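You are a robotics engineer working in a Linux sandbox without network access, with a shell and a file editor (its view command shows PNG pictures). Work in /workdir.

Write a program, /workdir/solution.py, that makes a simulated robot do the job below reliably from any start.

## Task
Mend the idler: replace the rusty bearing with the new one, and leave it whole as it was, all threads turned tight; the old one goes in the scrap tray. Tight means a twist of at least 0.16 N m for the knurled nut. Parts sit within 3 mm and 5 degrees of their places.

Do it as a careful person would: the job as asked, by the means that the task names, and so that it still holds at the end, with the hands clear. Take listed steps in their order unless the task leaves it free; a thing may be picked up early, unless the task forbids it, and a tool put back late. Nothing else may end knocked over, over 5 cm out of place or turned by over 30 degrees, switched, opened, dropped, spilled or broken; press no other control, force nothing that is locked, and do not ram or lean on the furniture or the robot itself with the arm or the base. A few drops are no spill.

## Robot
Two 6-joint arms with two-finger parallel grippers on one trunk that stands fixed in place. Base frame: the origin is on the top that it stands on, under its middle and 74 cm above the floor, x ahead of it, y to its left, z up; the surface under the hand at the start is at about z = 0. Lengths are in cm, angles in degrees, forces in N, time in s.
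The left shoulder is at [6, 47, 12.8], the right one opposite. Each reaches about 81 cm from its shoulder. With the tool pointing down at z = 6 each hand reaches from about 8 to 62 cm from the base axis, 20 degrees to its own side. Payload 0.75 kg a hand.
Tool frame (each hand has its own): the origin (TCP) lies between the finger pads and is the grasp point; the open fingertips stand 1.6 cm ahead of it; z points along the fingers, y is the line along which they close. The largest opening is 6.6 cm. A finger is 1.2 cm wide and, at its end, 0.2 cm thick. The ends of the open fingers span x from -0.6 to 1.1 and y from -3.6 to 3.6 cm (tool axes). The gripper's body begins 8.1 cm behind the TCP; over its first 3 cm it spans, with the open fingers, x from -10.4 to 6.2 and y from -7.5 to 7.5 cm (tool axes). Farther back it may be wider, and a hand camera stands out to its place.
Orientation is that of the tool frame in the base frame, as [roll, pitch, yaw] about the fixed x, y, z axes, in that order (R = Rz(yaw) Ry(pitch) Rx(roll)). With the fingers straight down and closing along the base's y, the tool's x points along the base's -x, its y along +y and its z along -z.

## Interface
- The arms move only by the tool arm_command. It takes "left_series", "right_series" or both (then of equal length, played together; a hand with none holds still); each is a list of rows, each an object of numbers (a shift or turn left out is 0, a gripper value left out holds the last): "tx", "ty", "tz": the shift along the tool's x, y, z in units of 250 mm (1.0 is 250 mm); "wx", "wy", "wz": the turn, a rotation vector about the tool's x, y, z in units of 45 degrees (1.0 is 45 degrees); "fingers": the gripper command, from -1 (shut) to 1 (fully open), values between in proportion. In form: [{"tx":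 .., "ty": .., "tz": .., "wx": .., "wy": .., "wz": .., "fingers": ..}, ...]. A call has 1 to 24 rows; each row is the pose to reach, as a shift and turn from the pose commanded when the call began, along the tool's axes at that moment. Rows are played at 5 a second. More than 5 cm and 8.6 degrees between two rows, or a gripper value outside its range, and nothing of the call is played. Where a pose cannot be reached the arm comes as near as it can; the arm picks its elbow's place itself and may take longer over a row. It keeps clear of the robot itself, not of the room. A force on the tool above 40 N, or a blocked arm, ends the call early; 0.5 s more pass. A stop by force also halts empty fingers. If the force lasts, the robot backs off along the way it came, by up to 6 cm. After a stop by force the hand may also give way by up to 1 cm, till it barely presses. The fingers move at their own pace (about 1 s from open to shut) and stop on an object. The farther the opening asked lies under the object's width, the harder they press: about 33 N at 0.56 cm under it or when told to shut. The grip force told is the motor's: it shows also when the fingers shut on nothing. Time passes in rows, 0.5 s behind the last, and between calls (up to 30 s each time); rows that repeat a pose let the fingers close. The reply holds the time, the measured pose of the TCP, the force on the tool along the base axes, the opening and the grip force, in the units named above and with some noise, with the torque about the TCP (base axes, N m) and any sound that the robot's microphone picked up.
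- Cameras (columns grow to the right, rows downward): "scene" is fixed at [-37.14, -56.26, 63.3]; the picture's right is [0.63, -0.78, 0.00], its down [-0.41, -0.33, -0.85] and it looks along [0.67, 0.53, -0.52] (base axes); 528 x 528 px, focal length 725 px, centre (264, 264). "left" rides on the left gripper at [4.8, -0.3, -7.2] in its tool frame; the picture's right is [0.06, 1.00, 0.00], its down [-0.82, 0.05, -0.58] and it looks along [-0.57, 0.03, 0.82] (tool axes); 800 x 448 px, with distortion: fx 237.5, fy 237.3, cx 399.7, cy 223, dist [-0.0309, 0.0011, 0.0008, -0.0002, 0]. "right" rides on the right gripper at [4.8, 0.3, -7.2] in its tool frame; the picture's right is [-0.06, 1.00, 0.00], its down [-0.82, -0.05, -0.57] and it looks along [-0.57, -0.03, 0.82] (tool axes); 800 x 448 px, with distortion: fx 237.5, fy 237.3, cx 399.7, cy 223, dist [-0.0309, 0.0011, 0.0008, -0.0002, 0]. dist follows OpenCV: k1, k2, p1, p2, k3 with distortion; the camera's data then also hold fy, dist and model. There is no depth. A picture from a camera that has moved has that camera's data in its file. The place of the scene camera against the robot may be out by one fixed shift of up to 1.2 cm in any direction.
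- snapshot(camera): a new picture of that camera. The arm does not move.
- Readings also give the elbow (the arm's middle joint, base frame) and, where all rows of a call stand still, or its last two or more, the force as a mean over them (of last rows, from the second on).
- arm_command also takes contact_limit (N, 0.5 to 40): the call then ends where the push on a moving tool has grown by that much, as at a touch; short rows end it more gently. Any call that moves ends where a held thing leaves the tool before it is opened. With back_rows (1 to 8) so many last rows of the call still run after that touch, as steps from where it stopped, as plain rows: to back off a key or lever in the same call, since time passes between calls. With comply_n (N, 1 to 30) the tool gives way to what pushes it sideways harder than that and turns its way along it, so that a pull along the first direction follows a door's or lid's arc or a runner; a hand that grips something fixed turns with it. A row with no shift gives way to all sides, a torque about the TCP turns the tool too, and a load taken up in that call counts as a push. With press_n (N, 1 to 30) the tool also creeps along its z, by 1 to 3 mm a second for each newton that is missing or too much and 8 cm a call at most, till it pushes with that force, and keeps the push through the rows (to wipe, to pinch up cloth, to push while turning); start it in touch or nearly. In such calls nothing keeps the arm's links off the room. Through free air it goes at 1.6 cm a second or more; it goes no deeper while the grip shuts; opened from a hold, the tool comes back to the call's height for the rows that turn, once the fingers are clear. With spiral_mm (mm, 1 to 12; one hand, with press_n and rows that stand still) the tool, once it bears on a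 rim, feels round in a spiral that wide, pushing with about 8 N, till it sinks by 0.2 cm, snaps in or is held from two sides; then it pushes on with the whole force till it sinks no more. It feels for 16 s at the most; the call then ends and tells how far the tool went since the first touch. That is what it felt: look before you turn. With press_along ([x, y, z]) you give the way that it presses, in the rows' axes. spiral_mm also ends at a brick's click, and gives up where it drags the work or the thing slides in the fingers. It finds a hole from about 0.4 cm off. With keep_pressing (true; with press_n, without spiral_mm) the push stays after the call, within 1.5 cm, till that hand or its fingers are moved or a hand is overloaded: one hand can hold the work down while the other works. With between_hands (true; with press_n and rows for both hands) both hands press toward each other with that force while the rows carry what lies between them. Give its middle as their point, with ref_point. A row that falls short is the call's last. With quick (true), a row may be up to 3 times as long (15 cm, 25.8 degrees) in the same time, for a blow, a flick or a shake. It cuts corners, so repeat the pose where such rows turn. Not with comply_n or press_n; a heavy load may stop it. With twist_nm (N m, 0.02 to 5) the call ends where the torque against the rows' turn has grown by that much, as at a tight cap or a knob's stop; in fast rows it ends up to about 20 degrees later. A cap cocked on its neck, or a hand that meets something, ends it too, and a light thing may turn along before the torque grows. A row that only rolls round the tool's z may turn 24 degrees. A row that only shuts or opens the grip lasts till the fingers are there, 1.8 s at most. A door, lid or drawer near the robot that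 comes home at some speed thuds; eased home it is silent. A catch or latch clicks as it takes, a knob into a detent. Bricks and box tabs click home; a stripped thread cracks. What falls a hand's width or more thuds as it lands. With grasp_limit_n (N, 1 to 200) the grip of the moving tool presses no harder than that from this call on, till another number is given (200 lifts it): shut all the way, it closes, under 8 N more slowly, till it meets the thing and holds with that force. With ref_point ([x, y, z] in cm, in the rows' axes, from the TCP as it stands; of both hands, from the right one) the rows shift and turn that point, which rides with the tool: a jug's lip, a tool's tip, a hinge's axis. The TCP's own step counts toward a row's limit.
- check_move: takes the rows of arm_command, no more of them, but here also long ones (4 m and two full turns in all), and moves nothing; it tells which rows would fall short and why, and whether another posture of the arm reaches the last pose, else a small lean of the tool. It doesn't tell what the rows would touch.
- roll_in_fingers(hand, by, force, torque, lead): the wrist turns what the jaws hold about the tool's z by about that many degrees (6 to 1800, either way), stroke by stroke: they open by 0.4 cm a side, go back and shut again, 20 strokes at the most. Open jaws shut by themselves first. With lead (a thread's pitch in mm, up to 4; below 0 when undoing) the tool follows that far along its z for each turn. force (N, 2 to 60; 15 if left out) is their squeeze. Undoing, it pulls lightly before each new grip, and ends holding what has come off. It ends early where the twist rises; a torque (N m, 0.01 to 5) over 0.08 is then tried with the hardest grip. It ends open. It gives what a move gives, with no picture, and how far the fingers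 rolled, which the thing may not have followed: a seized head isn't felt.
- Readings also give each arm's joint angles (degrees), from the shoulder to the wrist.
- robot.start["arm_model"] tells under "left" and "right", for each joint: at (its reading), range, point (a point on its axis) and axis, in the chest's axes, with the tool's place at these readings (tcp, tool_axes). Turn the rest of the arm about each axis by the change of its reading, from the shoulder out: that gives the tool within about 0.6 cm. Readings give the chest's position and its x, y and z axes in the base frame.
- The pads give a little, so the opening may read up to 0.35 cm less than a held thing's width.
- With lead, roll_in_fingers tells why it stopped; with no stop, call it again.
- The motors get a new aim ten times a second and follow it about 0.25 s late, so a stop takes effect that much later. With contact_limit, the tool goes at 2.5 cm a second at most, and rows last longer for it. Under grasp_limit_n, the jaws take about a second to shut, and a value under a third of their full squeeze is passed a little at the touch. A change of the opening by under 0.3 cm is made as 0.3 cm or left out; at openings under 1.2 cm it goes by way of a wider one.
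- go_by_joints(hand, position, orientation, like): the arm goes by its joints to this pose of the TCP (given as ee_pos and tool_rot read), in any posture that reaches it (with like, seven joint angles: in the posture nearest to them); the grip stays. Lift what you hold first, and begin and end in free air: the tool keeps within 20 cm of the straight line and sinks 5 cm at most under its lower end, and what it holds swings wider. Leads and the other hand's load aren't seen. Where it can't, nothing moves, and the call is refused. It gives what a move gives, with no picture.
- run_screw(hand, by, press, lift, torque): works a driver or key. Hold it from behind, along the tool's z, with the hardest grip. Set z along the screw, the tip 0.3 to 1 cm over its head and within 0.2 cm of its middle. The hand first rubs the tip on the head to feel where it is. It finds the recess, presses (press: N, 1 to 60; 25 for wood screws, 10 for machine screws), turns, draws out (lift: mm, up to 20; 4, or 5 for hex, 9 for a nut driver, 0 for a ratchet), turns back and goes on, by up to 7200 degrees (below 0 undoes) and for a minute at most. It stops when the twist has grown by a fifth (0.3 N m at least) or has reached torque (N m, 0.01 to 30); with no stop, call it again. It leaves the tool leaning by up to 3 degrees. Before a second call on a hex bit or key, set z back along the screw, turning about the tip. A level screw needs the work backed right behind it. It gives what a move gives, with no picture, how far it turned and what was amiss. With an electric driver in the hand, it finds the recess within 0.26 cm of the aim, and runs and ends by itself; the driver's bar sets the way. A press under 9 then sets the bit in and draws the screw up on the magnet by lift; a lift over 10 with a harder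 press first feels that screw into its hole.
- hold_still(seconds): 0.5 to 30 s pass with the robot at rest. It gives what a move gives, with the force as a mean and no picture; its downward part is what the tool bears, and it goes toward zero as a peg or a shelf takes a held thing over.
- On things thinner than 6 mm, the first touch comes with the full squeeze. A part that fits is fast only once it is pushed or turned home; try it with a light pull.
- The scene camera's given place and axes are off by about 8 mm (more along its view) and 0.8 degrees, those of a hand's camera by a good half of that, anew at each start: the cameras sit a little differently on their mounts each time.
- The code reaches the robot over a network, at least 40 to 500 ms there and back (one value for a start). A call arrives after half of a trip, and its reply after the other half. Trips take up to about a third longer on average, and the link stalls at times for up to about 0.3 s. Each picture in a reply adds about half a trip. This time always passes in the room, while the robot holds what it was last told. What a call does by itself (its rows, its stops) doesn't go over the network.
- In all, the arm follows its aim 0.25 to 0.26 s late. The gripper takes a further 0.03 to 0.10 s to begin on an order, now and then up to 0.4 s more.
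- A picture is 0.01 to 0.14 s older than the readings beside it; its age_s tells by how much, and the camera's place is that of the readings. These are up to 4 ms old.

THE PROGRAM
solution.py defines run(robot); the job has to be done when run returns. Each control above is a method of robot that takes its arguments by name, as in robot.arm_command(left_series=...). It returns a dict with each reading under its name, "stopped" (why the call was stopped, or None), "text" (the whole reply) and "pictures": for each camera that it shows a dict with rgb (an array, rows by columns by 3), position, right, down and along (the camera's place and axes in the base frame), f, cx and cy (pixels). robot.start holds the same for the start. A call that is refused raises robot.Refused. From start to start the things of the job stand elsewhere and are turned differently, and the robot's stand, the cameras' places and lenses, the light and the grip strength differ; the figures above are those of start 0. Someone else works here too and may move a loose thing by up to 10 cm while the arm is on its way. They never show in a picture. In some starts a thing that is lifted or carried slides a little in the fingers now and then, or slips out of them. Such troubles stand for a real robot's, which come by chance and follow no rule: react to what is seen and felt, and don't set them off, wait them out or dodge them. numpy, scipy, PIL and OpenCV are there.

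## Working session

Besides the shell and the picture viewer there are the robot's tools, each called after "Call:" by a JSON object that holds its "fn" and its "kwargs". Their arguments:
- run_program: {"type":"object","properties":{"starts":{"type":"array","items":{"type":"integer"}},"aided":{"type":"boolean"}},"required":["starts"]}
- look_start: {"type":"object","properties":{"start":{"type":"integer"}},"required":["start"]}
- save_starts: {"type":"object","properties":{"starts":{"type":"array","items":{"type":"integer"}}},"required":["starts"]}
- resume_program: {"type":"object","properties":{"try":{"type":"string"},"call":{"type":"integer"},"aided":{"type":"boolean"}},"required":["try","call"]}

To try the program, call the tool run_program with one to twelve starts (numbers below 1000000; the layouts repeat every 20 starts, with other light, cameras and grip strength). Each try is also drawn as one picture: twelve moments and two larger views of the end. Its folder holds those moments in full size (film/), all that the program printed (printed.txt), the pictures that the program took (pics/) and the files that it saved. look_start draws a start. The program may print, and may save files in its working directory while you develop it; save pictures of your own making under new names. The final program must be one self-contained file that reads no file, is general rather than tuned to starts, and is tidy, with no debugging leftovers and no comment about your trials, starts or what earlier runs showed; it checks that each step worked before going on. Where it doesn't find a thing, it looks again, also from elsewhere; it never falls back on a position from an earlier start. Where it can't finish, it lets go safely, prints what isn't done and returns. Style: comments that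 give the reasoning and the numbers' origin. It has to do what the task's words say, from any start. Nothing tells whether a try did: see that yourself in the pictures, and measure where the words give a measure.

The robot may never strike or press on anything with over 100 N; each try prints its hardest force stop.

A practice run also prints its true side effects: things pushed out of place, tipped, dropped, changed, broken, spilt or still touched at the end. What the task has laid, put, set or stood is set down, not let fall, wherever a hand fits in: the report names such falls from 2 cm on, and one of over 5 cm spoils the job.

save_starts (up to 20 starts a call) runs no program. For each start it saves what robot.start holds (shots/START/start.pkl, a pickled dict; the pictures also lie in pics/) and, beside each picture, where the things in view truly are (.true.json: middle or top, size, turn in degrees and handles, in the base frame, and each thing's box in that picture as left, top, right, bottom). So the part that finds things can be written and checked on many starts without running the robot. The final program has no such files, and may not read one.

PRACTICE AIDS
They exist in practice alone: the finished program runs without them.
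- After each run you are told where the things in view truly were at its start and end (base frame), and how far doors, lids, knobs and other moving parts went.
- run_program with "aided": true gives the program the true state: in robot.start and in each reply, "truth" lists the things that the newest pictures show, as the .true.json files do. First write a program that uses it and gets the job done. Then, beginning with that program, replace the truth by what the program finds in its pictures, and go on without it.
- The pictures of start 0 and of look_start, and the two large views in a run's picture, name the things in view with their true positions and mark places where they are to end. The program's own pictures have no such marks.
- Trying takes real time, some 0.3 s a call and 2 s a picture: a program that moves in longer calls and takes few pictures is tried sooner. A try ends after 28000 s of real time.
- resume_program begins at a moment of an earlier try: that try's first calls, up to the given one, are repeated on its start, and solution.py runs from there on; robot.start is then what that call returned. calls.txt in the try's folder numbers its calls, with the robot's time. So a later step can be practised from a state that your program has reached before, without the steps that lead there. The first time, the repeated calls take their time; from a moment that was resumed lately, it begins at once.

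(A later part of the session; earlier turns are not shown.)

```bash
cd /workdir && sed -n 1,420p src/d_job.py
```

```text
# ----------------------------------------------------------------- the bench

class Bench:
    """What lies where on the table, and how the hands look at it and move over it."""
    CELL, EXTENT = .5, 70  # the map of the table, centred on the robot

    def __init__(self, robot):
        self.arms = [Arm(robot, side) for side in SHOULDER]
        self.mounted = {part: part.seat for part in (OLD, STACK, NUT)}  # on the shaft, with their heights
        self.lying = {}  # loose parts, with their last known poses
        cells = int(2 * self.EXTENT / self.CELL) + 1
        self.wood, self.paper = np.zeros((2, cells, cells), bool)
        self.leaflet, self.walls = np.full((2, cells, cells), 99.)  # distances from them, below 0 behind them
        # The scene camera is a few cm out, which is enough to tell the hands where to look.
        scene = Picture(robot.start['pictures']['scene'])
        self.scene_eye = scene.told[:3, 3]
        idler, self.tray, self.board = (self.spot_slab(scene, scene.told, (25, 0), *slab, 50)[0]
                                        for slab in ((PLATE, 'green'), (TRAY, 'red'), (BOARD, 'brown')))
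        self.main, self.helper = self.by_distance(idler)
        self.main.expect_bracket(idler)

    def by_distance(self, M):
        return sorted(self.arms, key=lambda arm: arm.distance(M[:3, 3]))

    def in_reach(self, arm, M):
        """Within 61 cm of its shoulder a hand gets to the table leaning by 11 degrees at most."""
        return arm.distance(M[:3, 3]) < 61 or arm is self.by_distance(M)[0]

    # Keeping clear

    def cell(self, P):
        index = np.round((np.asarray(P)[..., :2] + self.EXTENT) / self.CELL).astype(int).clip(0, len(self.wood) - 1)
        return index[..., 1], index[..., 0]

    def chart(self, picture, camera):
        """Adds a picture to the map. The leaflet is a large pale patch where no view shows wood."""
        tones, seen, _ = picture.plan(inv(camera), 0, self.EXTENT, self.CELL)
        self.wood |= seen & painted(tones, 'wood')
        self.paper |= seen & painted(tones, 'grey') & (tones[0] > -.3)
        card = cv2.morphologyEx(np.uint8(self.paper & ~self.wood), cv2.MORPH_CLOSE, np.ones((9, 9)))
        card = cv2.morphologyEx(card, cv2.MORPH_OPEN, np.ones((21, 21))) > 0
        if card.any():
            self.leaflet = (distance_transform_edt(~card) - distance_transform_edt(card)) * self.CELL

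    def chart_walls(self):
        """A wall may stand wherever the wood ends, except toward the scene camera. The map is good to 2 cm."""
        wood = cv2.morphologyEx(np.uint8(self.wood), cv2.MORPH_OPEN, np.ones((9, 9)))
        table = max(cv2.findContours(wood, cv2.RETR_EXTERNAL, cv2.CHAIN_APPROX_SIMPLE)[0], key=cv2.contourArea)
        hull = cv2.convexHull(np.int32(np.vstack([table[:, 0], self.cell(self.scene_eye)[::-1]])))
        self.walls = distance_transform_edt(cv2.fillConvexPoly(0 * wood, hull, 1)) * self.CELL - 2

    def cylinders(self):
        """What stands on the plate, as (radius, from, to)."""
        return SHAFT + [(r, z + a, z + b) for part, z in self.mounted.items() for r, a, b in part.solid]

    def obstacles(self, but=None):
        """Rounded boxes as (frame, half length, half width, corner radius, top)."""
        bracket = self.main.bracket()
        boxes = [(np.eye(4), 0, 0, 6, 13)]  # the foot of the robot's post, and those of the arms
        boxes += [(pose(None, at * [1, 1, 0]), 0, 0, 11, 14) for at in SHOULDER.values()]
        boxes += [(bracket, *PLATE[:2], 0, PLATE[2])] + [(bracket, 0, 0, r, top) for r, _, top in self.cylinders()]
        boxes += [(self.board, *BOARD[:2], 0, BOARD[2]), (self.board, 0, 0, *PEG)]
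        boxes += [(self.tray @ pose(rz(90 * k)) @ pose(None, [TRAY[k % 2] - .2, 0, 0]), .2, TRAY[1 - k % 2], 0, TRAY[2])
                  for k in range(4)]
        for part, M in self.lying.items():
            if part is not but:
                boxes += [(pose(None, [*M[:2, 3], 0]), 0, 0, r, M[2, 3] + top) for r, _, top in part.solid]
        return boxes

    def clearance(self, P, boxes):
        """Distance from each point to the nearest obstacle."""
        # The leaflet, 27 cm high, faces the robot and leans back by half its height; a third is counted on.
        from_leaflet = np.where(P[:, 2] < 29, self.leaflet[self.cell(P - P[:, 2:] * [1 / 3, 0, 0])], 99)
        least = np.minimum(from_leaflet, self.walls[self.cell(P)])
        least = np.minimum(least, np.hypot(P[:, 0] + .27 * (P[:, 2] - 6), P[:, 1]) - 3.5)  # the post leans back too
        for frame, length, width, radius, top in boxes:
            beside = norm(np.maximum(np.abs(carry(inv(frame), P)[:, :2]) - [length, width], 0), axis=1) - radius
            least = np.minimum(least, np.maximum(beside, P[:, 2] - top))
        return least

    @staticmethod
    def hand(opening):
        """Points on the hand, from the fingertips: fingers, rail, the housings at both sides, and wrist."""
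        half = [(x, opening / 2 + out, z) for z, out, wide in ((0, .2, .5), (-1.5, 1, .9), (-3, 1.7, 1.4), (-6, 3.4, 2.2))
                for x in (-wide, wide)]
        half += [(x, y, -9.6) for x in (-3, 0, 3) for y in (2.5, 5, 7.5)]
        half += [(x, y, z) for x, z in ((-10.8, -9.6), (-8.5, -9.6), (-6, -9.6), (4, -7.5), (6, -7.5)) for y in (.8, 2.4)]
        half += [(x, y, z) for x, y in ((-5, 0), (-3.5, 3.5), (0, 5), (3.5, 3.5), (5, 0)) for z in (-15, -22)]
        return np.vstack([half, np.multiply(half, [1, -1, 1])])

    def room(self, arm, poses):
        """The least clearance of the hand and what it holds over these poses."""
        P = self.hand(arm.opening)
        if arm.part:
            P = np.vstack([P] + [carry(arm.held, circle(k * arm.part.solid[0][0], 0, 10)[0]) for k in (.3, 1)])
        return self.clearance(np.vstack([carry(M, P) for M in poses]), self.obstacles()).min()

    def go(self, arm, goal):
        """Up, across and down, no higher than it takes to clear everything. Where no height
        helps, as beside a wall, the hand turns on a detour by its resting place."""
        start, step, routes = arm.tool(), 1.5 if arm.part else 3, []
        lowest = max(start[2, 3], goal[2, 3])
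        for z in np.arange(lowest, max(lowest, 27) + .5):
            up, over = (arm.leaned_in(at_height(M, z)) for M in (start, goal))
            routes.append((self.room(arm, arm.line(up, over, 1.5)), z, up, over))
            if routes[-1][0] > 1:
                break
        room, z, up, over = max(routes, key=lambda route: route[0])
        detour = [arm.home] * int(room < min(1, self.room(arm, [up, over]) - .5))
        stops = [start] + [up] * int(z > start[2, 3] + .5) + detour + [over] * int(z > goal[2, 3] + .5) + [goal]
        arm.play([M for A, B in zip(stops, stops[1:]) for M in arm.line(A, B, step)])
        if norm(gap(arm.tool(), goal)[:3]) > .8 and not arm.stopped:
            arm.move(goal)
        if norm(gap(arm.tool(), goal)[:3]) > 2:
            raise Trouble(f'the {arm.side} arm did not get to {np.round(goal[:3, 3])}')

    def rest(self, arm):
        if norm(gap(arm.tool(), arm.home)[:3]) > 2:
            self.go(arm, arm.home)

    def free_place(self, radius, arms, spared=None):
        """A patch of bare wood of this radius, near the idler, that these arms reach upright."""
        bare = cv2.morphologyEx(np.uint8(self.wood), cv2.MORPH_CLOSE, np.ones((7, 7)))  # knots are wood too
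        P = np.array([[x, y, 0.] for x in range(50) for y in range(-45, 45)])
        boxes = [(*box[:4], 99) for box in self.obstacles()] + ([] if spared is None else [(spared, 0, 0, 4, 99)])
        room = np.minimum(distance_transform_edt(bare)[self.cell(P)] * self.CELL, self.clearance(P, boxes))
        from_shaft = norm(P - self.main.bracket()[:3, 3], axis=1)
        cost = 10 * np.maximum(radius - room, 0) + np.maximum(radius + 3 - room, 0) + np.abs(from_shaft - 17) / 4
        cost += 2 * np.maximum(13 - self.walls[self.cell(P)], 0)  # the hand sticks out by 11 cm
        cost += np.maximum(20 - norm(P, axis=1), 0) / 2  # and the robot won't take it close to the post
        for arm in arms:
            reach, limit = arm.distance(P), 54 if arm is self.main else 59
            cost += 5 * np.maximum(reach - limit, 0) + np.maximum(reach - 46, 0) / 3 + np.maximum(28 - reach, 0)
            cost += 50 * arm.behind_post(P)
        return pose(None, P[cost.argmin()])

    def parking_place(self, part, arm):
        """Room for a part and the fingers, sparing the place where the hands pass things over."""
        return self.free_place(part.solid[0][0] + 3, [arm], self.free_place(5, self.arms))

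    # Looking

    def view(self, arm, place, back, height, swing=0):
        """Takes a picture from `back` beside a place and `height` above the table,
        or from as near to that as the arm reaches and the hand has room."""
        for retreat, rise, turn in product((0, 6, 12), range(0, 30, 3), (0, 30, -30, 60, -60)):
            yaw = arm.heading(place) + swing + turn
            for out in back + retreat + np.array(sorted(range(-25, 40), key=abs)):
                # The picture begins 8 degrees behind the tool's axis, and the fingers 25 ahead of it.
                slant = azimuth([height + rise, out])
                axes = pointing_down(yaw, slant - np.clip(slant, 10, 18))
                goal = pose(axes, [*place[:2], height + rise] + rz(yaw) @ [out, 0, 0] - axes @ arm.lens()[:3, 3])
                if arm.reaches(goal, 3):
                    break
            if arm.reaches(goal, 3) and self.room(arm, [goal]) > 1.5 and not arm.behind_post(goal[:3, 3]):
                self.go(arm, goal)
                return arm.snap()
        raise Trouble(f'the {arm.side} hand has no view of {np.round(place)}')

    def sight(self, arm, moved=.03, picture=None):
        """Corrects the arm's pose against the bracket, and tells whether that was seen."""
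        cylinders = self.cylinders()
        if arm.part is STACK:
            z = arm.held_height()
            cylinders += [(r, z + a, z + b) for r, a, b in STACK.solid]
        return arm.sight(picture or arm.snap(), cylinders, moved)

    def sight_widely(self, arm, picture, moved=0.):
        """The same, where the bracket may be some cm from where it is expected."""
        M = inv(arm.camera()) @ arm.bracket()
        slab, _ = find_slab(picture, M, PLATE, 'green', 14, range(-16, 17, 2))
        return arm.sight(picture, self.cylinders(), moved, M @ slab)

    @staticmethod
    def spot_slab(picture, camera, near, size, colour, half):
        """Pose and score of the plate, the board or the tray within `half` of a place."""
        around, cell = pose(None, [*near[:2], 0]), .5 if half > 30 else .3
        M, _ = find_slab(picture, inv(camera) @ around, size, colour, half, range(0, 180, 12), cell)
        fine, score = find_slab(picture, inv(camera) @ around @ M, size, colour, 13, range(-8, 9, 2))
        return around @ M @ fine, score

    def seek_slab(self, arm, first, size, colour, name):
        """Looks for a slab at `first`, then all over this arm's side of the table.
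        One that is seen in full scores over 0.5, other things under 0.3."""
        side = np.sign(SHOULDER[arm.side][1])
        for place in [first[:2, 3]] + [np.array([x, side * y]) for y in (30, 10) for x in (28, 12, 40)]:
            for _ in range(2):
                if arm.distance(place) > (85 if size is PLATE else 66):
                    break
                picture = self.view(arm, place, 9, 32)
                M, score = self.spot_slab(picture, arm.camera(), place, size, colour, 30)
                if score > .35 and norm(M[:2, 3] - place) < 7:
                    return picture, M
                if score < .2:
                    break
                place = M[:2, 3]
        raise Trouble(f'the {name} was not found')

    def find_bracket(self, arm):
        picture, M = self.seek_slab(arm, self.main.bracket(), PLATE, 'green', 'idler')
        arm.expect_bracket(M)
        return picture

    def locate_camera(self, arm):
        """Finds the camera's place on the gripper from the fingers, seen against bare wood."""
        for x, share in (20, .5), (14, .4), (28, .6), (24, .3):
            picture = self.view(arm, np.array([x, share * SHOULDER[arm.side][1]]), 6, 30)
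            mount = fit_fingers(picture, arm.mount, arm.opening)
            if mount is not None:
                arm.mount = mount
                return
        raise Trouble(f'the {arm.side} camera does not show the fingers')

    def calibrate(self, arm):
        """Three views of the bracket from different sides fix the arm's errors."""
        arm.release(6.6)
        self.locate_camera(arm)
        good = self.sight_widely(arm, self.find_bracket(arm))
        for swing in 40, -40, 0, 20, -20:
            picture = self.view(arm, arm.bracket()[:3, 3], 9, 26, swing)
            if self.sight_widely(arm, picture):
                self.chart(picture, arm.camera())
                good += 1
                if good == 3:
                    return
        raise Trouble(f'the {arm.side} hand could not be calibrated')

    def survey(self):
        """Calibrates both arms, finds the tray and the spare, and maps the table."""
        at_tray, at_board = self.by_distance(self.tray)
        self.rest(self.main)
        for arm in self.helper, self.main:
            self.calibrate(arm)
            if arm is self.helper:
                self.main.expect_bracket(arm.bracket())
            if arm is at_tray:
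                picture, self.tray = self.seek_slab(arm, self.tray, TRAY, 'red', 'scrap tray')
            else:
                picture, self.board = self.seek_slab(arm, self.board, BOARD, 'brown', 'spares board')
            self.chart(picture, arm.camera())
            self.chart(self.view(arm, np.array([16, SHOULDER[arm.side][1] / 3]), 6, 34), arm.camera())
            self.rest(arm)
        self.chart_walls()
        self.search(at_board, NEW, self.board[:3, 3])
        self.rest(at_board)
        self.main, self.helper = sorted(self.arms, key=lambda arm: arm.distance(arm.bracket()[:3, 3]))
        # Over the shaft the hand has to stay upright, however far that folds the arm.
        upright = self.main.on_shaft(18) @ pose(pointing_down(0))
        self.main.lean_back = max(self.main.lean_back, 2 - self.main.joints_for(upright)[1])

    def spot(self, picture, camera, part, near):
        """The pose of a part that lies near a place, or None."""
        top, fits = part.solid[0][2], []
        others = [M[:3, 3] for other, M in self.lying.items() if part not in (other, STACK)]
        for place in find_blobs(picture, camera, part, near):
            if self.leaflet[self.cell(place)] < -2 or any(norm(place - other) < 2 for other in others):
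                continue
            for guess in postures(part, place + [0, 0, top]):
                M, share = fit_part(picture, part, inv(camera) @ guess, (1, 1, .5, 15, 15, .01), .6)
                if -1.4 < upper_face(part, camera @ M)[2] - top < 2.2 and lean(camera @ M) < 50:
                    fits.append((share - lean(camera @ M) / 500, camera @ M))
        return best(fits, part.share)

    def spot_on_edge(self, views, part):
        """The pose of a part that stands on its edge, or None. Many straight
        edges would fit it too, so only the open table is searched."""
        fits = []
        for picture, camera, near in views:
            for place in find_blobs(picture, camera, part, near):
                if self.clearance(place[None], self.obstacles(part)) > 1:
                    for guess in on_edge(part, place):
                        M, share = fit_part(picture, rims_of(part), inv(camera) @ guess, (.1, 1, 1, 15, 1, .01), .8)
                        fits.append((share, camera @ M))
        return best(fits, .45)

    def search(self, arm, part, near):
        """Looks for a part at a place from three sides, then in two rings around that."""
        views, looks = [], [(near, 24, 0), (near, 20, 50), (near, 20, -50)]
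        looks += [(near + rz(yaw) @ [reach, 0, 0], 24, 0) for reach in (12, 24) for yaw in range(0, 360, 60)]
        for place, height, swing in looks:
            on_table = self.leaflet[self.cell(place)] > -3 and self.walls[self.cell(place)] > 2
            if on_table and 18 < arm.distance(place) < 72 and norm(place[:2]) > 6:
                picture = self.view(arm, place, 6, height, swing)
                views.append((picture, arm.camera(), place))
                M = self.spot(picture, arm.camera(), part, place)
                if M is not None:
                    break
        else:
            M = self.spot_on_edge(views, part)
        if M is None:
            raise Trouble(f'the {part.name} was not found')
        self.lying[part] = M
        return M

    @staticmethod
    def refit(picture, camera, part, M, search):
        """Fits a part whose axis is known. Gives its pose and the share of its edges found."""
        M, share = fit_part(picture, part, inv(camera) @ M, (1, 1, .4, .3, .3, .01), search)
        return camera @ M, share

    def examine(self, arm, part, M):
        """A ring seen face-on doesn't show its slant, so it is viewed from two sides,
        and the axis that suits both pictures is taken. Gives None if it has gone."""
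        face = upper_face(part, M)
        views = [(self.view(arm, face, 7, 13, swing), arm.camera()) for swing in (-45, 45)]
        flat = [guess for guess in postures(part, face) if lean(guess) < 1]  # preferred when in doubt
        fitted = [camera @ fit_part(picture, part, inv(camera) @ guess, (1, 1, .5, 15, 15, .01), .8)[0]
                  for picture, camera in views for guess in postures(part, face)]
        scores = []
        for k, option in enumerate(flat + fitted):
            fits = [self.refit(*view, part, option, .8) for view in views]
            scores.append((np.mean([share for _, share in fits]) + .06 * (k < len(flat)), k, fits[-1][0]))
        share, _, M = max(scores)
        return M if share > .55 else None

    def washer_offset(self, picture, camera, M):
        """How far the washer is from its place on the pulley at M. None if it
        doesn't lie level there, or if the brass bush shows instead."""
        M = raised(self.refit(picture, camera, STACK, M, .5)[0], WASHER.seat - STACK.seat)
        washer, share = self.refit(picture, camera, WASHER, M, 1.5)
        pixels = picture.project(carry(inv(camera) @ washer, circle(1.2, .4, 20)[0]))
        _, _, yellow = picture.tones(picture.sample(pixels[None]))
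        steel = np.percentile(yellow, 70) < 0  # steel has -0.4, brass 0.4
        return (washer - M)[:3, 3] if steel and share > .35 else None

    @staticmethod
    def measure_held(arm, picture=None):
        """Where the part sits in the hand: it can slide along x and z, and swing about y."""
        picture, part = picture or arm.snap(), NEW_HELD if arm.part is NEW else arm.part
        if part is not STACK:
            picture.blind[:] = 0  # its top is in front of the fingers
        M, share = fit_part(picture, part, inv(arm.lens()) @ arm.first_held, (.5, .05, .4, .7, 1.5, .01), .5)
        if share > .35:
            arm.held = arm.lens() @ M
        return share > .35

    def height_on_shaft(self, part, moved):
        """The height of a part's underside on the shaft, or None if it isn't seen there."""
        arm, picture = self.main, self.main.snap()
        self.sight(arm, moved, picture)
        picture.blind[:] = 0
        fits = [fit_part(picture, part, inv(arm.camera()) @ arm.on_shaft(z), (.04, .04, .3, .5, .5, .01))
                for z in np.arange(part.seat, STUD_TOP + .2, .3)]
        M, share = max(fits, key=lambda fit: fit[1])
        return (arm.camera() @ M)[2, 3] if share > min(.4, part.share - .1) else None


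# ------------------------------------------------------------------- the job

class Job(Bench):
    """Each step works from whatever state it finds, so after a mishap it is simply run again."""
    FULL_GRIP = 200  # lifts the limit on the grip, which leaves about 33 N
    STACK_WEIGHT = 3.6  # N
    OVER_NUT = 13  # fingertips at this height pass over the whole idler
    ANY_YAW, SIDEWAYS = np.arange(-150, 151, 15), np.r_[-120:-59:15, 60:121:15]  # from the arm's heading
    LEANING_YAW = 30  # a hand that leans to gain reach turns no farther from that heading
    STROKE, PITCH = 2 * ROLL_LIMIT, .125  # of the wrist, and of the stud's M8 thread
    TIGHT, WRIST_FRICTION = .16, .04  # N m

    # Picking up and setting down

    @staticmethod
    def grip_pose(part, M, yaw, tilt, aside):
        """The tool's pose to grip a part at M, its axis `aside` from the fingertips' middle.
        A ring that isn't upright is taken by the middle of its rim."""
        axes, (_, low, high) = pointing_down(yaw, tilt), part.solid[0]
        if M[2, 2] > .99 or part is STACK:
            return pose(axes, carry(M, [0, 0, part.grip]) + rz(yaw) @ [aside, 0, 0])
        middle = carry(M, [0, 0, (low + high) / 2])
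        return pose(axes, middle + axes[:, 2] * (.5 if lean(M) > 60 else .1))

    @staticmethod
    def holding_at(arm, place, yaw):
        """The tool's pose that holds the part with its underside at `place`, as upright as the reach allows."""
        M = arm.leaned_in(pose(rz(yaw), place) @ inv(arm.held)) @ arm.held
        return pose(M[:3, :3], place) @ inv(arm.held)

    def best_yaw(self, arm, part, yaws, tool_at, opening):
        """The yaw at which tool_at(yaw) has most room, and then the least roll. Where the
        hand has to lean to reach, the line that the jaws close along should stay level."""
        boxes, P = self.obstacles(part), self.hand(opening)

        def worth(yaw):
            try:
                M = arm.leaned_in(tool_at(yaw), 2)
            except Trouble:
                return -np.inf
            room, (bend, roll) = self.clearance(carry(M, P), boxes), np.abs(arm.joints_for(M)[4:])
            return (np.minimum(room, 2.5).mean() * 8 + min(room.min(), 1.5) - roll / 150 - 9 * (roll > 150 or bend < 15)
                    - norm(gap(M, tool_at(yaw))[3:]) / 5 - 20 * abs(M[2, 1]))

        return max(yaws, key=worth)

    def close_in(self, arm, part, M, yaws, tilt=0., aside=0.):
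        """Brings the open jaws round a loose part at the best of these yaws. It may get moved, so it
        is looked at again at each stage of the way down. Gives its pose, or None if it has gone."""
        opening = part.width + 1.6
        yaw = self.best_yaw(arm, part, yaws, lambda yaw: self.grip_pose(part, M, yaw, tilt, aside), opening)
        goal = arm.leaned_in(self.grip_pose(part, M, yaw, tilt, aside), 2)
        offset = goal[:3, 3] - M[:3, 3]
        arm.release(opening)
        self.go(arm, raised(goal, 5))
        for height in (5, 2.4, 0, 0):
            if height < 5:
                stage = raised(goal, height)
                arm.move(stage, .6)
                arm.settle(stage, *((.15, .3) if height else (.07, .12)))
            M, share = self.refit(arm.snap(), arm.camera(), part, M, .8 if height else .3)
            goal = pose(goal[:3, :3], M[:3, 3] + offset)
            if share < .35:
                return None
            if height == 0 and norm(gap(arm.tool(), goal)[:3]) < .17:
                break
        return M

    def grasp(self, arm, part, yaws, tilt=0., aside=0.):
        """Grips a loose part, lifts it, and tells whether that worked."""
        M = self.close_in(arm, part, self.lying[part], yaws, tilt, aside)
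```

```bash
cd /workdir && sed -n 420,940p src/d_job.py
```

```text
        M = self.close_in(arm, part, self.lying[part], yaws, tilt, aside)
        if M is not None and arm.grip(part, M, self.FULL_GRIP):
            arm.load = self.STACK_WEIGHT * (part is STACK)
            del self.lying[part]
            arm.rise(2, .5)
            self.measure_held(arm)
            return True
        arm.release(part.width + 1.6)
        arm.rise(4)
        return False

    def pick(self, arm, part, aside=0., tilt=0.):
        """One attempt to pick up a loose part, or to put right what a fall has done to it."""
        arm.release(5)
        M = self.search(arm, part, self.lying[part][:3, 3])
        if not self.in_reach(arm, M):
            return
        if self.clearance(raised(M, 12)[None, :3, 3], []) < 8:  # by the post, a wall or the leaflet: lean away
            tilt = -25
        yaws = arm.heading(M[:3, 3]) + (np.zeros(1) if tilt > 0 else self.ANY_YAW)
        if part is STACK and lean(M) > 4:
            return self.level_pulley(arm, M)
        if part is STACK:
            M = self.lying[part] = pose(None, M[:3, 3])
            for _ in range(3):
                offset = self.washer_offset(self.view(arm, M[:3, 3], 4, 20), arm.camera(), M)
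                if offset is None:
                    return self.restack(arm, M)
                if norm(offset[:2]) < .15:  # from about 0.25 on it would hang on the stud's tip
                    break
                self.centre_washer(arm, M, offset)
        elif lean(M) > 60:
            return self.turn_upright(arm, part)
        else:
            M = self.examine(arm, part, M)
            if M is None:
                return
            self.lying[part] = M
            if M[2, 2] < 0:
                return self.turn_upright(arm, part)
            if lean(M) > 8:  # it leans on something: close along the line it rocks on
                yaws = azimuth(M[:2, 2]) + np.array([0, 180])
        self.grasp(arm, part, yaws, tilt, aside)

    def level_pulley(self, arm, pulley):
        """Stands a pulley that leans on something on the bare table."""
        if self.grasp(arm, STACK, azimuth(pulley[:2, 2]) + np.array([0, 180])):
            self.lay(arm, self.parking_place(STACK, arm))

    def centre_washer(self, arm, pulley, offset):
        """Shuts the jaws on a washer that has slid aside, with the hand on the pulley's axis."""
        top = STACK._replace(grip=WASHER.seat - STACK.seat - .2, width=WASHER.width + 2 * norm(offset[:2]))
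        if self.close_in(arm, top, pulley, azimuth(offset) + np.array([-90, 90])) is not None:
            arm.jaws(WASHER.width - .2)
        arm.release(5)
        arm.rise(3)

    def restack(self, arm, pulley):
        """Lays a washer that has jumped off back on the pulley."""
        self.lying.setdefault(WASHER, pulley)
        self.take(arm, WASHER)
        self.lay(arm, raised(pulley, WASHER.seat - STACK.seat))
        del self.lying[WASHER]

    def turn_upright(self, arm, part):
        """Rights a part that stands on its edge. A nut on its head is first carried into the open
        and stood on its edge. To turn a part it is gripped with the hand leaning one way and set
        down with it leaning the other, as far as the table lets it."""
        stages = [(0, 0), (-35, 47), (35, -35)] if lean(self.lying[part]) < 60 else [(20, -35)]
        for taking, leaving in stages:
            M = self.lying[part]
            yaws = [azimuth(M[:2, 2])] if lean(M) > 60 else arm.heading(M[:3, 3]) + self.ANY_YAW
            if not self.grasp(arm, part, yaws, taking):
                return
            self.lay(arm, self.free_place(12, [arm]), leaving)

    def take(self, arm, part, aside=0., tilt=0.):
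        """Gets a loose part into this hand, by way of the other if it lies out of reach."""
        other, = set(self.arms) - {arm}
        for _ in range(8):
            if arm.part is part:
                return
            if arm.part or other.part:
                self.lay(arm if arm.part else other, self.free_place(5, self.arms))
            elif self.in_reach(arm, self.lying[part]):
                self.rest(other)
                self.pick(arm, part, aside, tilt)
            else:
                self.rest(arm)
                self.pick(other, part)
        raise Trouble(f'the {part.name} could not be picked up')

    def take_upright(self, part, aside, tilt=0.):
        """A part that sits askew in the jaws is laid flat and taken again."""
        for _ in range(4):
            self.take(self.main, part, aside, tilt)
            if self.measure_held(self.main) and abs(lean(self.main.held) - tilt) < 4:
                return
            self.set_aside(part)
        raise Trouble(f'the {part.name} does not sit straight in the jaws')

    def lay(self, arm, M, tilt=0.):
        """Sets the held part down at M, lowering it until something bears it, and sees that it stays.
        One that is askew in the jaws is left to tip, from a hand that leans by `tilt`."""
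        part, place = arm.part, M[:3, 3]
        rims = np.vstack([circle(radius, z, 12)[0] for radius, *ends in part.solid for z in ends])

        def attitude(yaw):
            if arm.held[2, 2] > -.99 and part is not STACK:
                return pose(pointing_down(yaw, tilt), place)
            return self.holding_at(arm, place, yaw)

        def touching():
            goal = arm.leaned_in(attitude(yaw), 2)
            return raised(goal, place[2] - min(goal[2, 3], carry(goal @ arm.held, rims)[:, 2].min()))

        yaws = arm.heading(place) + (self.SIDEWAYS if tilt else self.ANY_YAW)
        yaw = self.best_yaw(arm, part, yaws, attitude, part.width + 1)
        self.go(arm, raised(touching(), 2.5))
        self.measure_held(arm)
        arm.move(raised(touching(), .8), .5)
        if not arm.lower(raised(touching(), -1.5)):
            raise Trouble(f'nothing bears the {part.name}')
        M = arm.tool() @ arm.held
        self.lying[part] = pose(rz(azimuth(M[:2, 2])) @ ry(90 - 90 * round(M[2, 2])), M[:3, 3])  # on a face or its edge
        arm.let_go(part.width + 1)
        arm.rise(3.5, .7)
        M, share = self.refit(arm.snap(), arm.camera(), part, self.lying[part], .8)
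        self.lying[part] = M if share > .35 else self.search(arm, part, place)

    def set_aside(self, part):
        self.take(self.main, part)
        self.lay(self.main, self.parking_place(part, self.main))

    # Work at the shaft

    def stack_tilt(self):
        """How far the hand has to lean to lift the pulley clear of a stud that is far away."""
        arm = self.main
        place = arm.on_shaft(STUD_TOP + STACK.grip + 1.5)[:3, 3]
        tilt = lean(arm.leaned_in(pose(pointing_down(arm.heading(place)), place), 1.2))
        return round(tilt / np.cos(np.radians(self.LEANING_YAW)))

    def shaft_yaw(self, part):
        """The pulley hides most of the plate. With it the hand turns until the camera
        is within 25 degrees of a long side's middle, from where two corners show."""
        bracket = self.main.bracket()
        heading = self.main.heading(bracket[:3, 3])
        side = wrap(2 * (azimuth(bracket[:2, 1]) - heading)) / 2
        limit = 0 if part is not STACK else self.LEANING_YAW if self.stack_tilt() else 90
        return heading + np.sign(side) * np.clip(abs(side) - 25, 0, limit)

    def round_shaft(self, z, aside, yaw=None, tilt=0.):
        """The tool's pose with the fingertips at height z round the shaft."""
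        yaw = azimuth(self.main.tool()[:2, 0]) if yaw is None else yaw
        return pose(pointing_down(yaw, tilt), self.main.on_shaft(z)[:3, 3] + rz(yaw) @ [aside, 0, 0])

    def held_at(self, z, yaw):
        """The tool's pose with the held part on the shaft's axis, its underside at height z."""
        return self.holding_at(self.main, self.main.on_shaft(z)[:3, 3], yaw)

    def approach(self, goal):
        """Goes to goal(), a pose over the shaft, and makes sure that the bracket is still under it."""
        arm = self.main
        for _ in range(4):
            self.go(arm, goal())
            picture = arm.snap()
            if self.sight(arm, .1, picture):
                if norm(gap(arm.tool(), goal())[:3]) < 1:
                    return picture
            elif arm.part is STACK:  # it would hide the bracket from a search
                self.set_aside(STACK)
                self.sight_widely(arm, self.find_bracket(arm))
                break
            else:
                self.sight_widely(arm, self.find_bracket(arm))
        raise Trouble('the bracket is not seen from over the shaft')

    def grip_on_shaft(self, part, aside):
        """Brings the open jaws down the shaft to a part and shuts them on it."""
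        arm, z, tilt = self.main, self.mounted[part] + part.grip, self.stack_tilt() * (part is STACK)
        over = max(self.OVER_NUT, self.mounted[part] + part.solid[-1][2] + 1.4)
        if arm.part:
            self.set_aside(arm.part)
        arm.release(part.width + 1.4)
        self.approach(lambda: self.round_shaft(over, aside, self.shaft_yaw(part), tilt))
        yaw = azimuth(arm.tool()[:2, 0])
        arm.settle(self.round_shaft(over, aside, yaw, tilt), .15, .4)
        if z < over - 4:
            arm.move(self.round_shaft(z + 2.5, aside, yaw, tilt))
            self.sight(arm)
        arm.move(self.round_shaft(z, aside, yaw, tilt), .4)
        self.sight(arm)
        arm.settle(self.round_shaft(z, aside, yaw, tilt), .08, .1)
        self.shut_on(part, self.FULL_GRIP)

    def shut_on(self, part, newtons):
        if not self.main.grip(part, self.main.on_shaft(self.mounted[part]), newtons):
            self.main.lost = part
            raise Trouble(f'the jaws missed the {part.name}')

    def slide(self, part, z, slack=.45):
        """Moves the held part along the shaft until it is at height z, halts within `slack` of that, or sticks.

        The bearings drag with up to 25 N, more than the loose bracket weighs (18 N).
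        Twisting them to and fro turns most of that drag sideways, and the pull is kept
        to 8 N so that the table still holds the bracket against the twist."""
        arm = self.main
        yaw, now = azimuth(arm.tool()[:2, 0]), arm.held_height()
        sense, weight = np.sign(z - now), self.STACK_WEIGHT * (part is STACK)
        angles = np.zeros(6) if part is STACK else np.r_[np.tile([1, 3, 1, -1, -3, -1], 3), 0, 0] * 11.5
        shares = np.minimum(np.arange(1, len(angles) + 1) / (len(angles) - 1), 1)
        force, limit, pace, stalls = 3 * (part is not STACK), 20 if sense < 0 and part is NEW else 8, .6, 0
        self.mounted[part] = now
        while sense * (z - now) > .12 and stalls < 3:
            path = [arm.joints_for(self.held_at(h, yaw)) for h in now + sense * min(pace, abs(z - now)) * shares]
            change = path[-1] - path[0]
            arm.way = np.clip(3 * change / np.abs(change).max(), -1, 1)  # a joint that hardly turns is led by less
            arm.load = weight + sense * force
            arm.send([q + arm.lag(q, arm.way) + [0, 0, 0, 0, 0, a] for q, a in zip(path, angles)], quick=True)
            picture = arm.snap()
            if not self.sight(arm, .05, picture) and part is not STACK:
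                self.sight_widely(arm, picture, .5)
            before, now = now, arm.held_height()
            progress, self.mounted[part] = sense * (now - before), now
            if progress < .12 and abs(z - now) < slack and force > 2:
                break
            stalls += progress < .12 and force == limit
            force = min(force + 2 * (progress < .4), limit)
            pace = np.clip(progress + (.7 if part is STACK else .2), .5, 1.6)
        arm.load = weight
        return now

    def draw_off(self, part):
        """Draws the uppermost part off the shaft, unless it is off already."""
        if part in self.mounted:
            self.grip_on_shaft(part, .12)
            if self.slide(part, STUD_TOP + (1.2 if part is STACK else .7)) < STUD_TOP + .2:
                raise Trouble(f'the {part.name} sticks on the shaft')
            del self.mounted[part]

    def hover(self, z, yaw, within):
        """Holds the part at height z on the shaft's axis, as the camera sees the two."""
        arm = self.main
        arm.move(self.held_at(z, yaw), .3, free=False)
        for _ in range(4):
            picture = arm.snap()
            self.sight(arm, .03, picture)
            self.measure_held(arm, picture)
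            if norm(gap(arm.tool(), self.held_at(z, yaw))[:2]) < 1.2 * within:
                return
            arm.settle(self.held_at(z, yaw), within, .15)

    def bring_over(self, part, aside, roll=0):
        """Fetches a part and holds it above the stud. Gives the hand's yaw."""
        tilt = self.stack_tilt() * (part is STACK)
        self.take_upright(part, aside, tilt)
        picture = self.approach(lambda: self.held_at(STUD_TOP + 1.2, self.shaft_yaw(part) - roll))
        if not self.measure_held(self.main, picture) or abs(lean(self.main.held) - tilt) > 5:
            raise Trouble(f'the {part.name} has shifted in the jaws')
        return azimuth(self.main.tool()[:2, 0])

    def thread_on(self, part):
        """Threads a part over the stud and onto the shaft below that."""
        yaw = self.bring_over(part, .28)
        for _ in range(4):
            self.hover(STUD_TOP + .35, yaw, .08)  # the bore clears the stud by 0.2
            self.hover(SHAFT_STEP + .35, yaw, .05)
            self.main.lower(self.held_at(SHAFT_STEP - .6, yaw))
            if self.slide(part, SHAFT_STEP - 1.5) < SHAFT_STEP - .8:
                return
            self.slide(part, STUD_TOP + .3)
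            del self.mounted[part]
        self.set_aside(part)
        raise Trouble(f'the {part.name} does not go onto the shaft')

    def push_home(self, part):
        self.mounted[part] = max(self.slide(part, part.seat - .8, 1.), part.seat)
        self.main.let_go(part.width + 1.2)

    def seat(self, part):
        """Puts a part on the shaft, and checks by feel and by sight that it is down."""
        arm = self.main
        if part in self.mounted:
            self.grip_on_shaft(part, .28)
        else:
            self.thread_on(part)
        self.push_home(part)
        if part is NEW:  # it creeps up in the jaws, so the fingertips may have met the bracket first
            arm.settle(self.round_shaft(self.mounted[NEW] + .6, .28), .08, .1)
            self.shut_on(NEW, self.FULL_GRIP)
            self.push_home(NEW)
        arm.rise(max(3, self.OVER_NUT - arm.tool()[2, 3]))
        seen = self.height_on_shaft(part, .1)
        self.mounted[part] = max(self.mounted[part], seen or 0)
        if seen is None or self.mounted[part] > part.seat + .45:  # the camera errs by up to 0.3
            raise Trouble(f'the {part.name} is not down on its seat')
        self.mounted[part] = part.seat

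    # The nut

    def regrip_nut(self, roll, aside, newtons):
        """Winds the open jaws back to `roll`, reads the nut's height and takes it anew."""
        arm, z = self.main, self.mounted[NUT]
        arm.release(4.5)
        arm.settle(self.round_shaft(z + NUT.grip, TIP[0]), .15, .25)
        # The bracket may have slid along the only edge in view; a look from the side shows that.
        for angle, moved in (roll, .05), (roll - 90 * np.sign(roll), .4), (roll, .1):
            arm.roll(angle - arm.q[5])
            seen = self.height_on_shaft(NUT, moved)
            if seen is not None and angle == roll:
                z = self.mounted[NUT] = seen
                break
        arm.settle(self.round_shaft(z + NUT.grip, aside), .1, .15)
        self.shut_on(NUT, newtons)

    def spin_nut(self, by, **options):
        """One stroke, with the nut on the wrist's axis and under a light grip. Tells if it ran freely."""
        arm, sense = self.main, np.sign(by)
        self.regrip_nut(-sense * ROLL_LIMIT, TIP[0] - .05, 18)
        arm.press(3 * sense)  # so the hand follows the thread in spite of the joints' friction
        near_seat = sense > 0 and self.mounted[NUT] < NUT.seat + .2
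        turned = arm.roll(by, 14 if near_seat else 20, **options)
        self.mounted[NUT] -= self.PITCH * turned / 360
        return abs(by - turned) < 30 and abs(arm.twist) < .16

    def nut_is_free(self, turn=0):
        """Pulls with 7 N until the hand stops rising: a nut that holds gives by 0.2 at most.
        The thread's very end catches again at the least jolt, which a `turn` under the pull undoes."""
        arm = self.main
        arm.jaws(0, grasp_limit_n=self.FULL_GRIP)
        heights = [min(arm.held_height(), STUD_TOP)]
        while len(heights) < 7 or heights[-1] > heights[-3] + .08:
            arm.press(-7)
            if turn and len(heights) < 4:
                arm.roll(turn / 3, 4)
            heights.append(arm.held_height())
            if heights[-1] > heights[0] + .5:
                return True
        arm.press(.5)
        return False

    def unscrew(self):
        """Breaks the nut loose under the full grip, then spins it till it lifts off."""
        arm = self.main
        self.grip_on_shaft(NUT, 0)
        arm.roll(-50, 3)
        if abs(arm.twist) > .2:
            raise Trouble('the nut does not break loose')
        for _ in range(14):
            self.spin_nut(30 - self.STROKE)
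            if self.mounted[NUT] > STUD_TOP - .2 and self.nut_is_free(-30):
                del self.mounted[NUT]
                return arm.rise(.8, .4)
        raise Trouble('the nut does not come off')

    def start_nut(self):
        """Sets the nut on the stud and gives it one stroke. It is not let go until a pull shows that it holds."""
        arm = self.main
        yaw = self.bring_over(NUT, TIP[0] - .05, 6 - ROLL_LIMIT)
        for _ in range(5):
            self.hover(STUD_TOP + .4, yaw, .06)
            arm.press(4, arm.held_height() - STUD_TOP + .1)
            if arm.roll(self.STROKE, 15, twist_nm=.12) < self.STROKE - 40:  # cocked on the thread
                arm.roll(-self.STROKE, 15)
            if not self.nut_is_free():
                self.mounted[NUT] = STUD_TOP - .15
                return
            arm.rise(.3)
            arm.roll(-self.STROKE)
        raise Trouble('the thread does not take')

    def tighten(self):
        """Turns under the full grip, in steps, and tells whether the twist got high enough.
        It is measured twice, by the motor and by the wrist's wind-up, and the lower value
        counts. At about 0.3 N m the pads slide on the knurl, which spares the thread."""
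        arm, wind_up, highest = self.main, 0., 0.
        self.regrip_nut(-20, 0, self.FULL_GRIP)
        for _ in range(12):
            wind_up += 3 - arm.roll(3, 2)
            highest = max(highest, min(arm.twist - self.WRIST_FRICTION, wind_up * arm.SPRING[5]))
            if highest > self.TIGHT + .09:  # two standard deviations of either measure
                break
        return highest > self.TIGHT + .03

    # The steps

    def take_nut_off(self):
        if NUT in self.mounted:
            self.unscrew()
        self.set_aside(NUT)

    def take_pulley_off(self):
        self.draw_off(STACK)
        self.set_aside(STACK)

    def scrap_old_bearing(self):
        self.draw_off(OLD)
        arm = self.main if self.in_reach(self.main, self.tray) else self.helper

        def margins():
            return TRAY[:2] - np.abs((inv(self.tray) @ self.lying[OLD])[:2, 3])

        # One that has slipped into a corner of the tray leaves no room for the fingers, and stays.
        if OLD not in self.lying or not all(1 < margin < 3 for margin in margins()):
            self.take(arm, OLD)
            self.lay(arm, raised(self.tray, TRAY_FLOOR))
        _, self.tray = self.seek_slab(arm, self.tray, TRAY, 'red', 'scrap tray')
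        if min(margins()) < 1:
            raise Trouble('the rusty bearing is not in the tray')
        self.rest(self.helper)

    def put_pulley_back(self):
        arm = self.main
        self.seat(STACK)
        offset = self.washer_offset(arm.snap(), arm.camera(), arm.on_shaft(STACK.seat))
        if offset is None or norm(offset[:2]) > .3 or offset[2] > .45:
            self.take_pulley_off()
            raise Trouble('the washer is not in its place')

    def screw_nut_on(self):
        arm = self.main
        if NUT in self.mounted:
            self.grip_on_shaft(NUT, 0)
        else:
            self.start_nut()
        for _ in range(14):
            if not self.spin_nut(self.STROKE, twist_nm=.1) and self.mounted[NUT] < NUT.seat + .15 and self.tighten():
                break
        else:
            raise Trouble('the nut does not come tight')
        arm.let_go(4.5)
        arm.rise(2.5)
        z = self.height_on_shaft(NUT, .1)
        if z is None or abs(z - NUT.seat) > .2:
            raise Trouble('the nut does not bear on the washer')

    def withdraw(self):
        for arm in self.arms:
            self.rest(arm)

    def steps(self):
        return [('look round', self.survey),
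                ('take the nut off', self.take_nut_off),
                ('take the pulley off', self.take_pulley_off),
                ('scrap the rusty bearing', self.scrap_old_bearing),
                ('fit the new bearing', lambda: self.seat(NEW)),
                ('put the pulley back', self.put_pulley_back),
                ('screw the nut tight', self.screw_nut_on),
                ('withdraw the hands', self.withdraw)]

    # Mishaps

    def back_off(self, arm):
        """Takes a hand up into free air, without any part that is still on the shaft."""
        arm.resync()
        here = arm.tool()[:3, 3]
        if arm.part is None or arm.part in self.mounted:
            arm.lost = arm.lost or arm.part
            arm.let_go(4.7)
        if arm.lost:
            self.lying.setdefault(arm.lost, pose(None, here * [1, 1, 0]))
        if here[2] < 22:
            at_shaft = norm((here - self.main.bracket()[:3, 3])[:2]) < 3
            arm.rise(max(3, at_shaft * (self.OVER_NUT - here[2])))

    def recover(self):
        """Frees the hands and finds out where a part has got to: on the shaft, or else on the table."""
        for arm in self.arms:
            self.back_off(arm)
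            part, z = arm.lost, None
            if part and arm is self.main:
                picture = self.view(arm, arm.bracket()[:3, 3], 6, 23)
                if not self.sight(arm, .2, picture):
                    self.sight_widely(arm, picture, 1.)
                z = self.height_on_shaft(part, .2)
            if z is not None:
                self.mounted[part] = z
                del self.lying[part]
            elif part:
                self.mounted.pop(part, None)
                self.search(arm, part, self.lying[part][:3, 3])
            arm.lost = None

    def persist(self, step):
        """Runs a step, and after a mishap again, five times in all."""
        for tries_left in range(4, -1, -1):
            try:
                if tries_left < 4:
                    self.recover()
                return step()
            except Trouble:
                if not tries_left:
                    raise

    def give_up(self, arm):
        """Sets down whatever the hand holds and takes it away."""
        for _ in range(3):
            with suppress(Trouble):
                self.back_off(arm)
                if arm.part:
                    self.lay(arm, self.parking_place(arm.part, arm))
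                return self.rest(arm)
        print(f'The {arm.side} hand is not clear.')


def run(robot):
    job = Job(robot)
    steps = job.steps()
    for k, (_, step) in enumerate(steps):
        try:
            job.persist(step)
        except Trouble as trouble:
            print(f'Stopped because {trouble}. Not done: {", ".join(name for name, _ in steps[k:])}.')
            for arm in job.arms:
                job.give_up(arm)
            return
    print('The idler has its new bearing, the nut is tight and the rusty bearing is in the scrap tray.')
```

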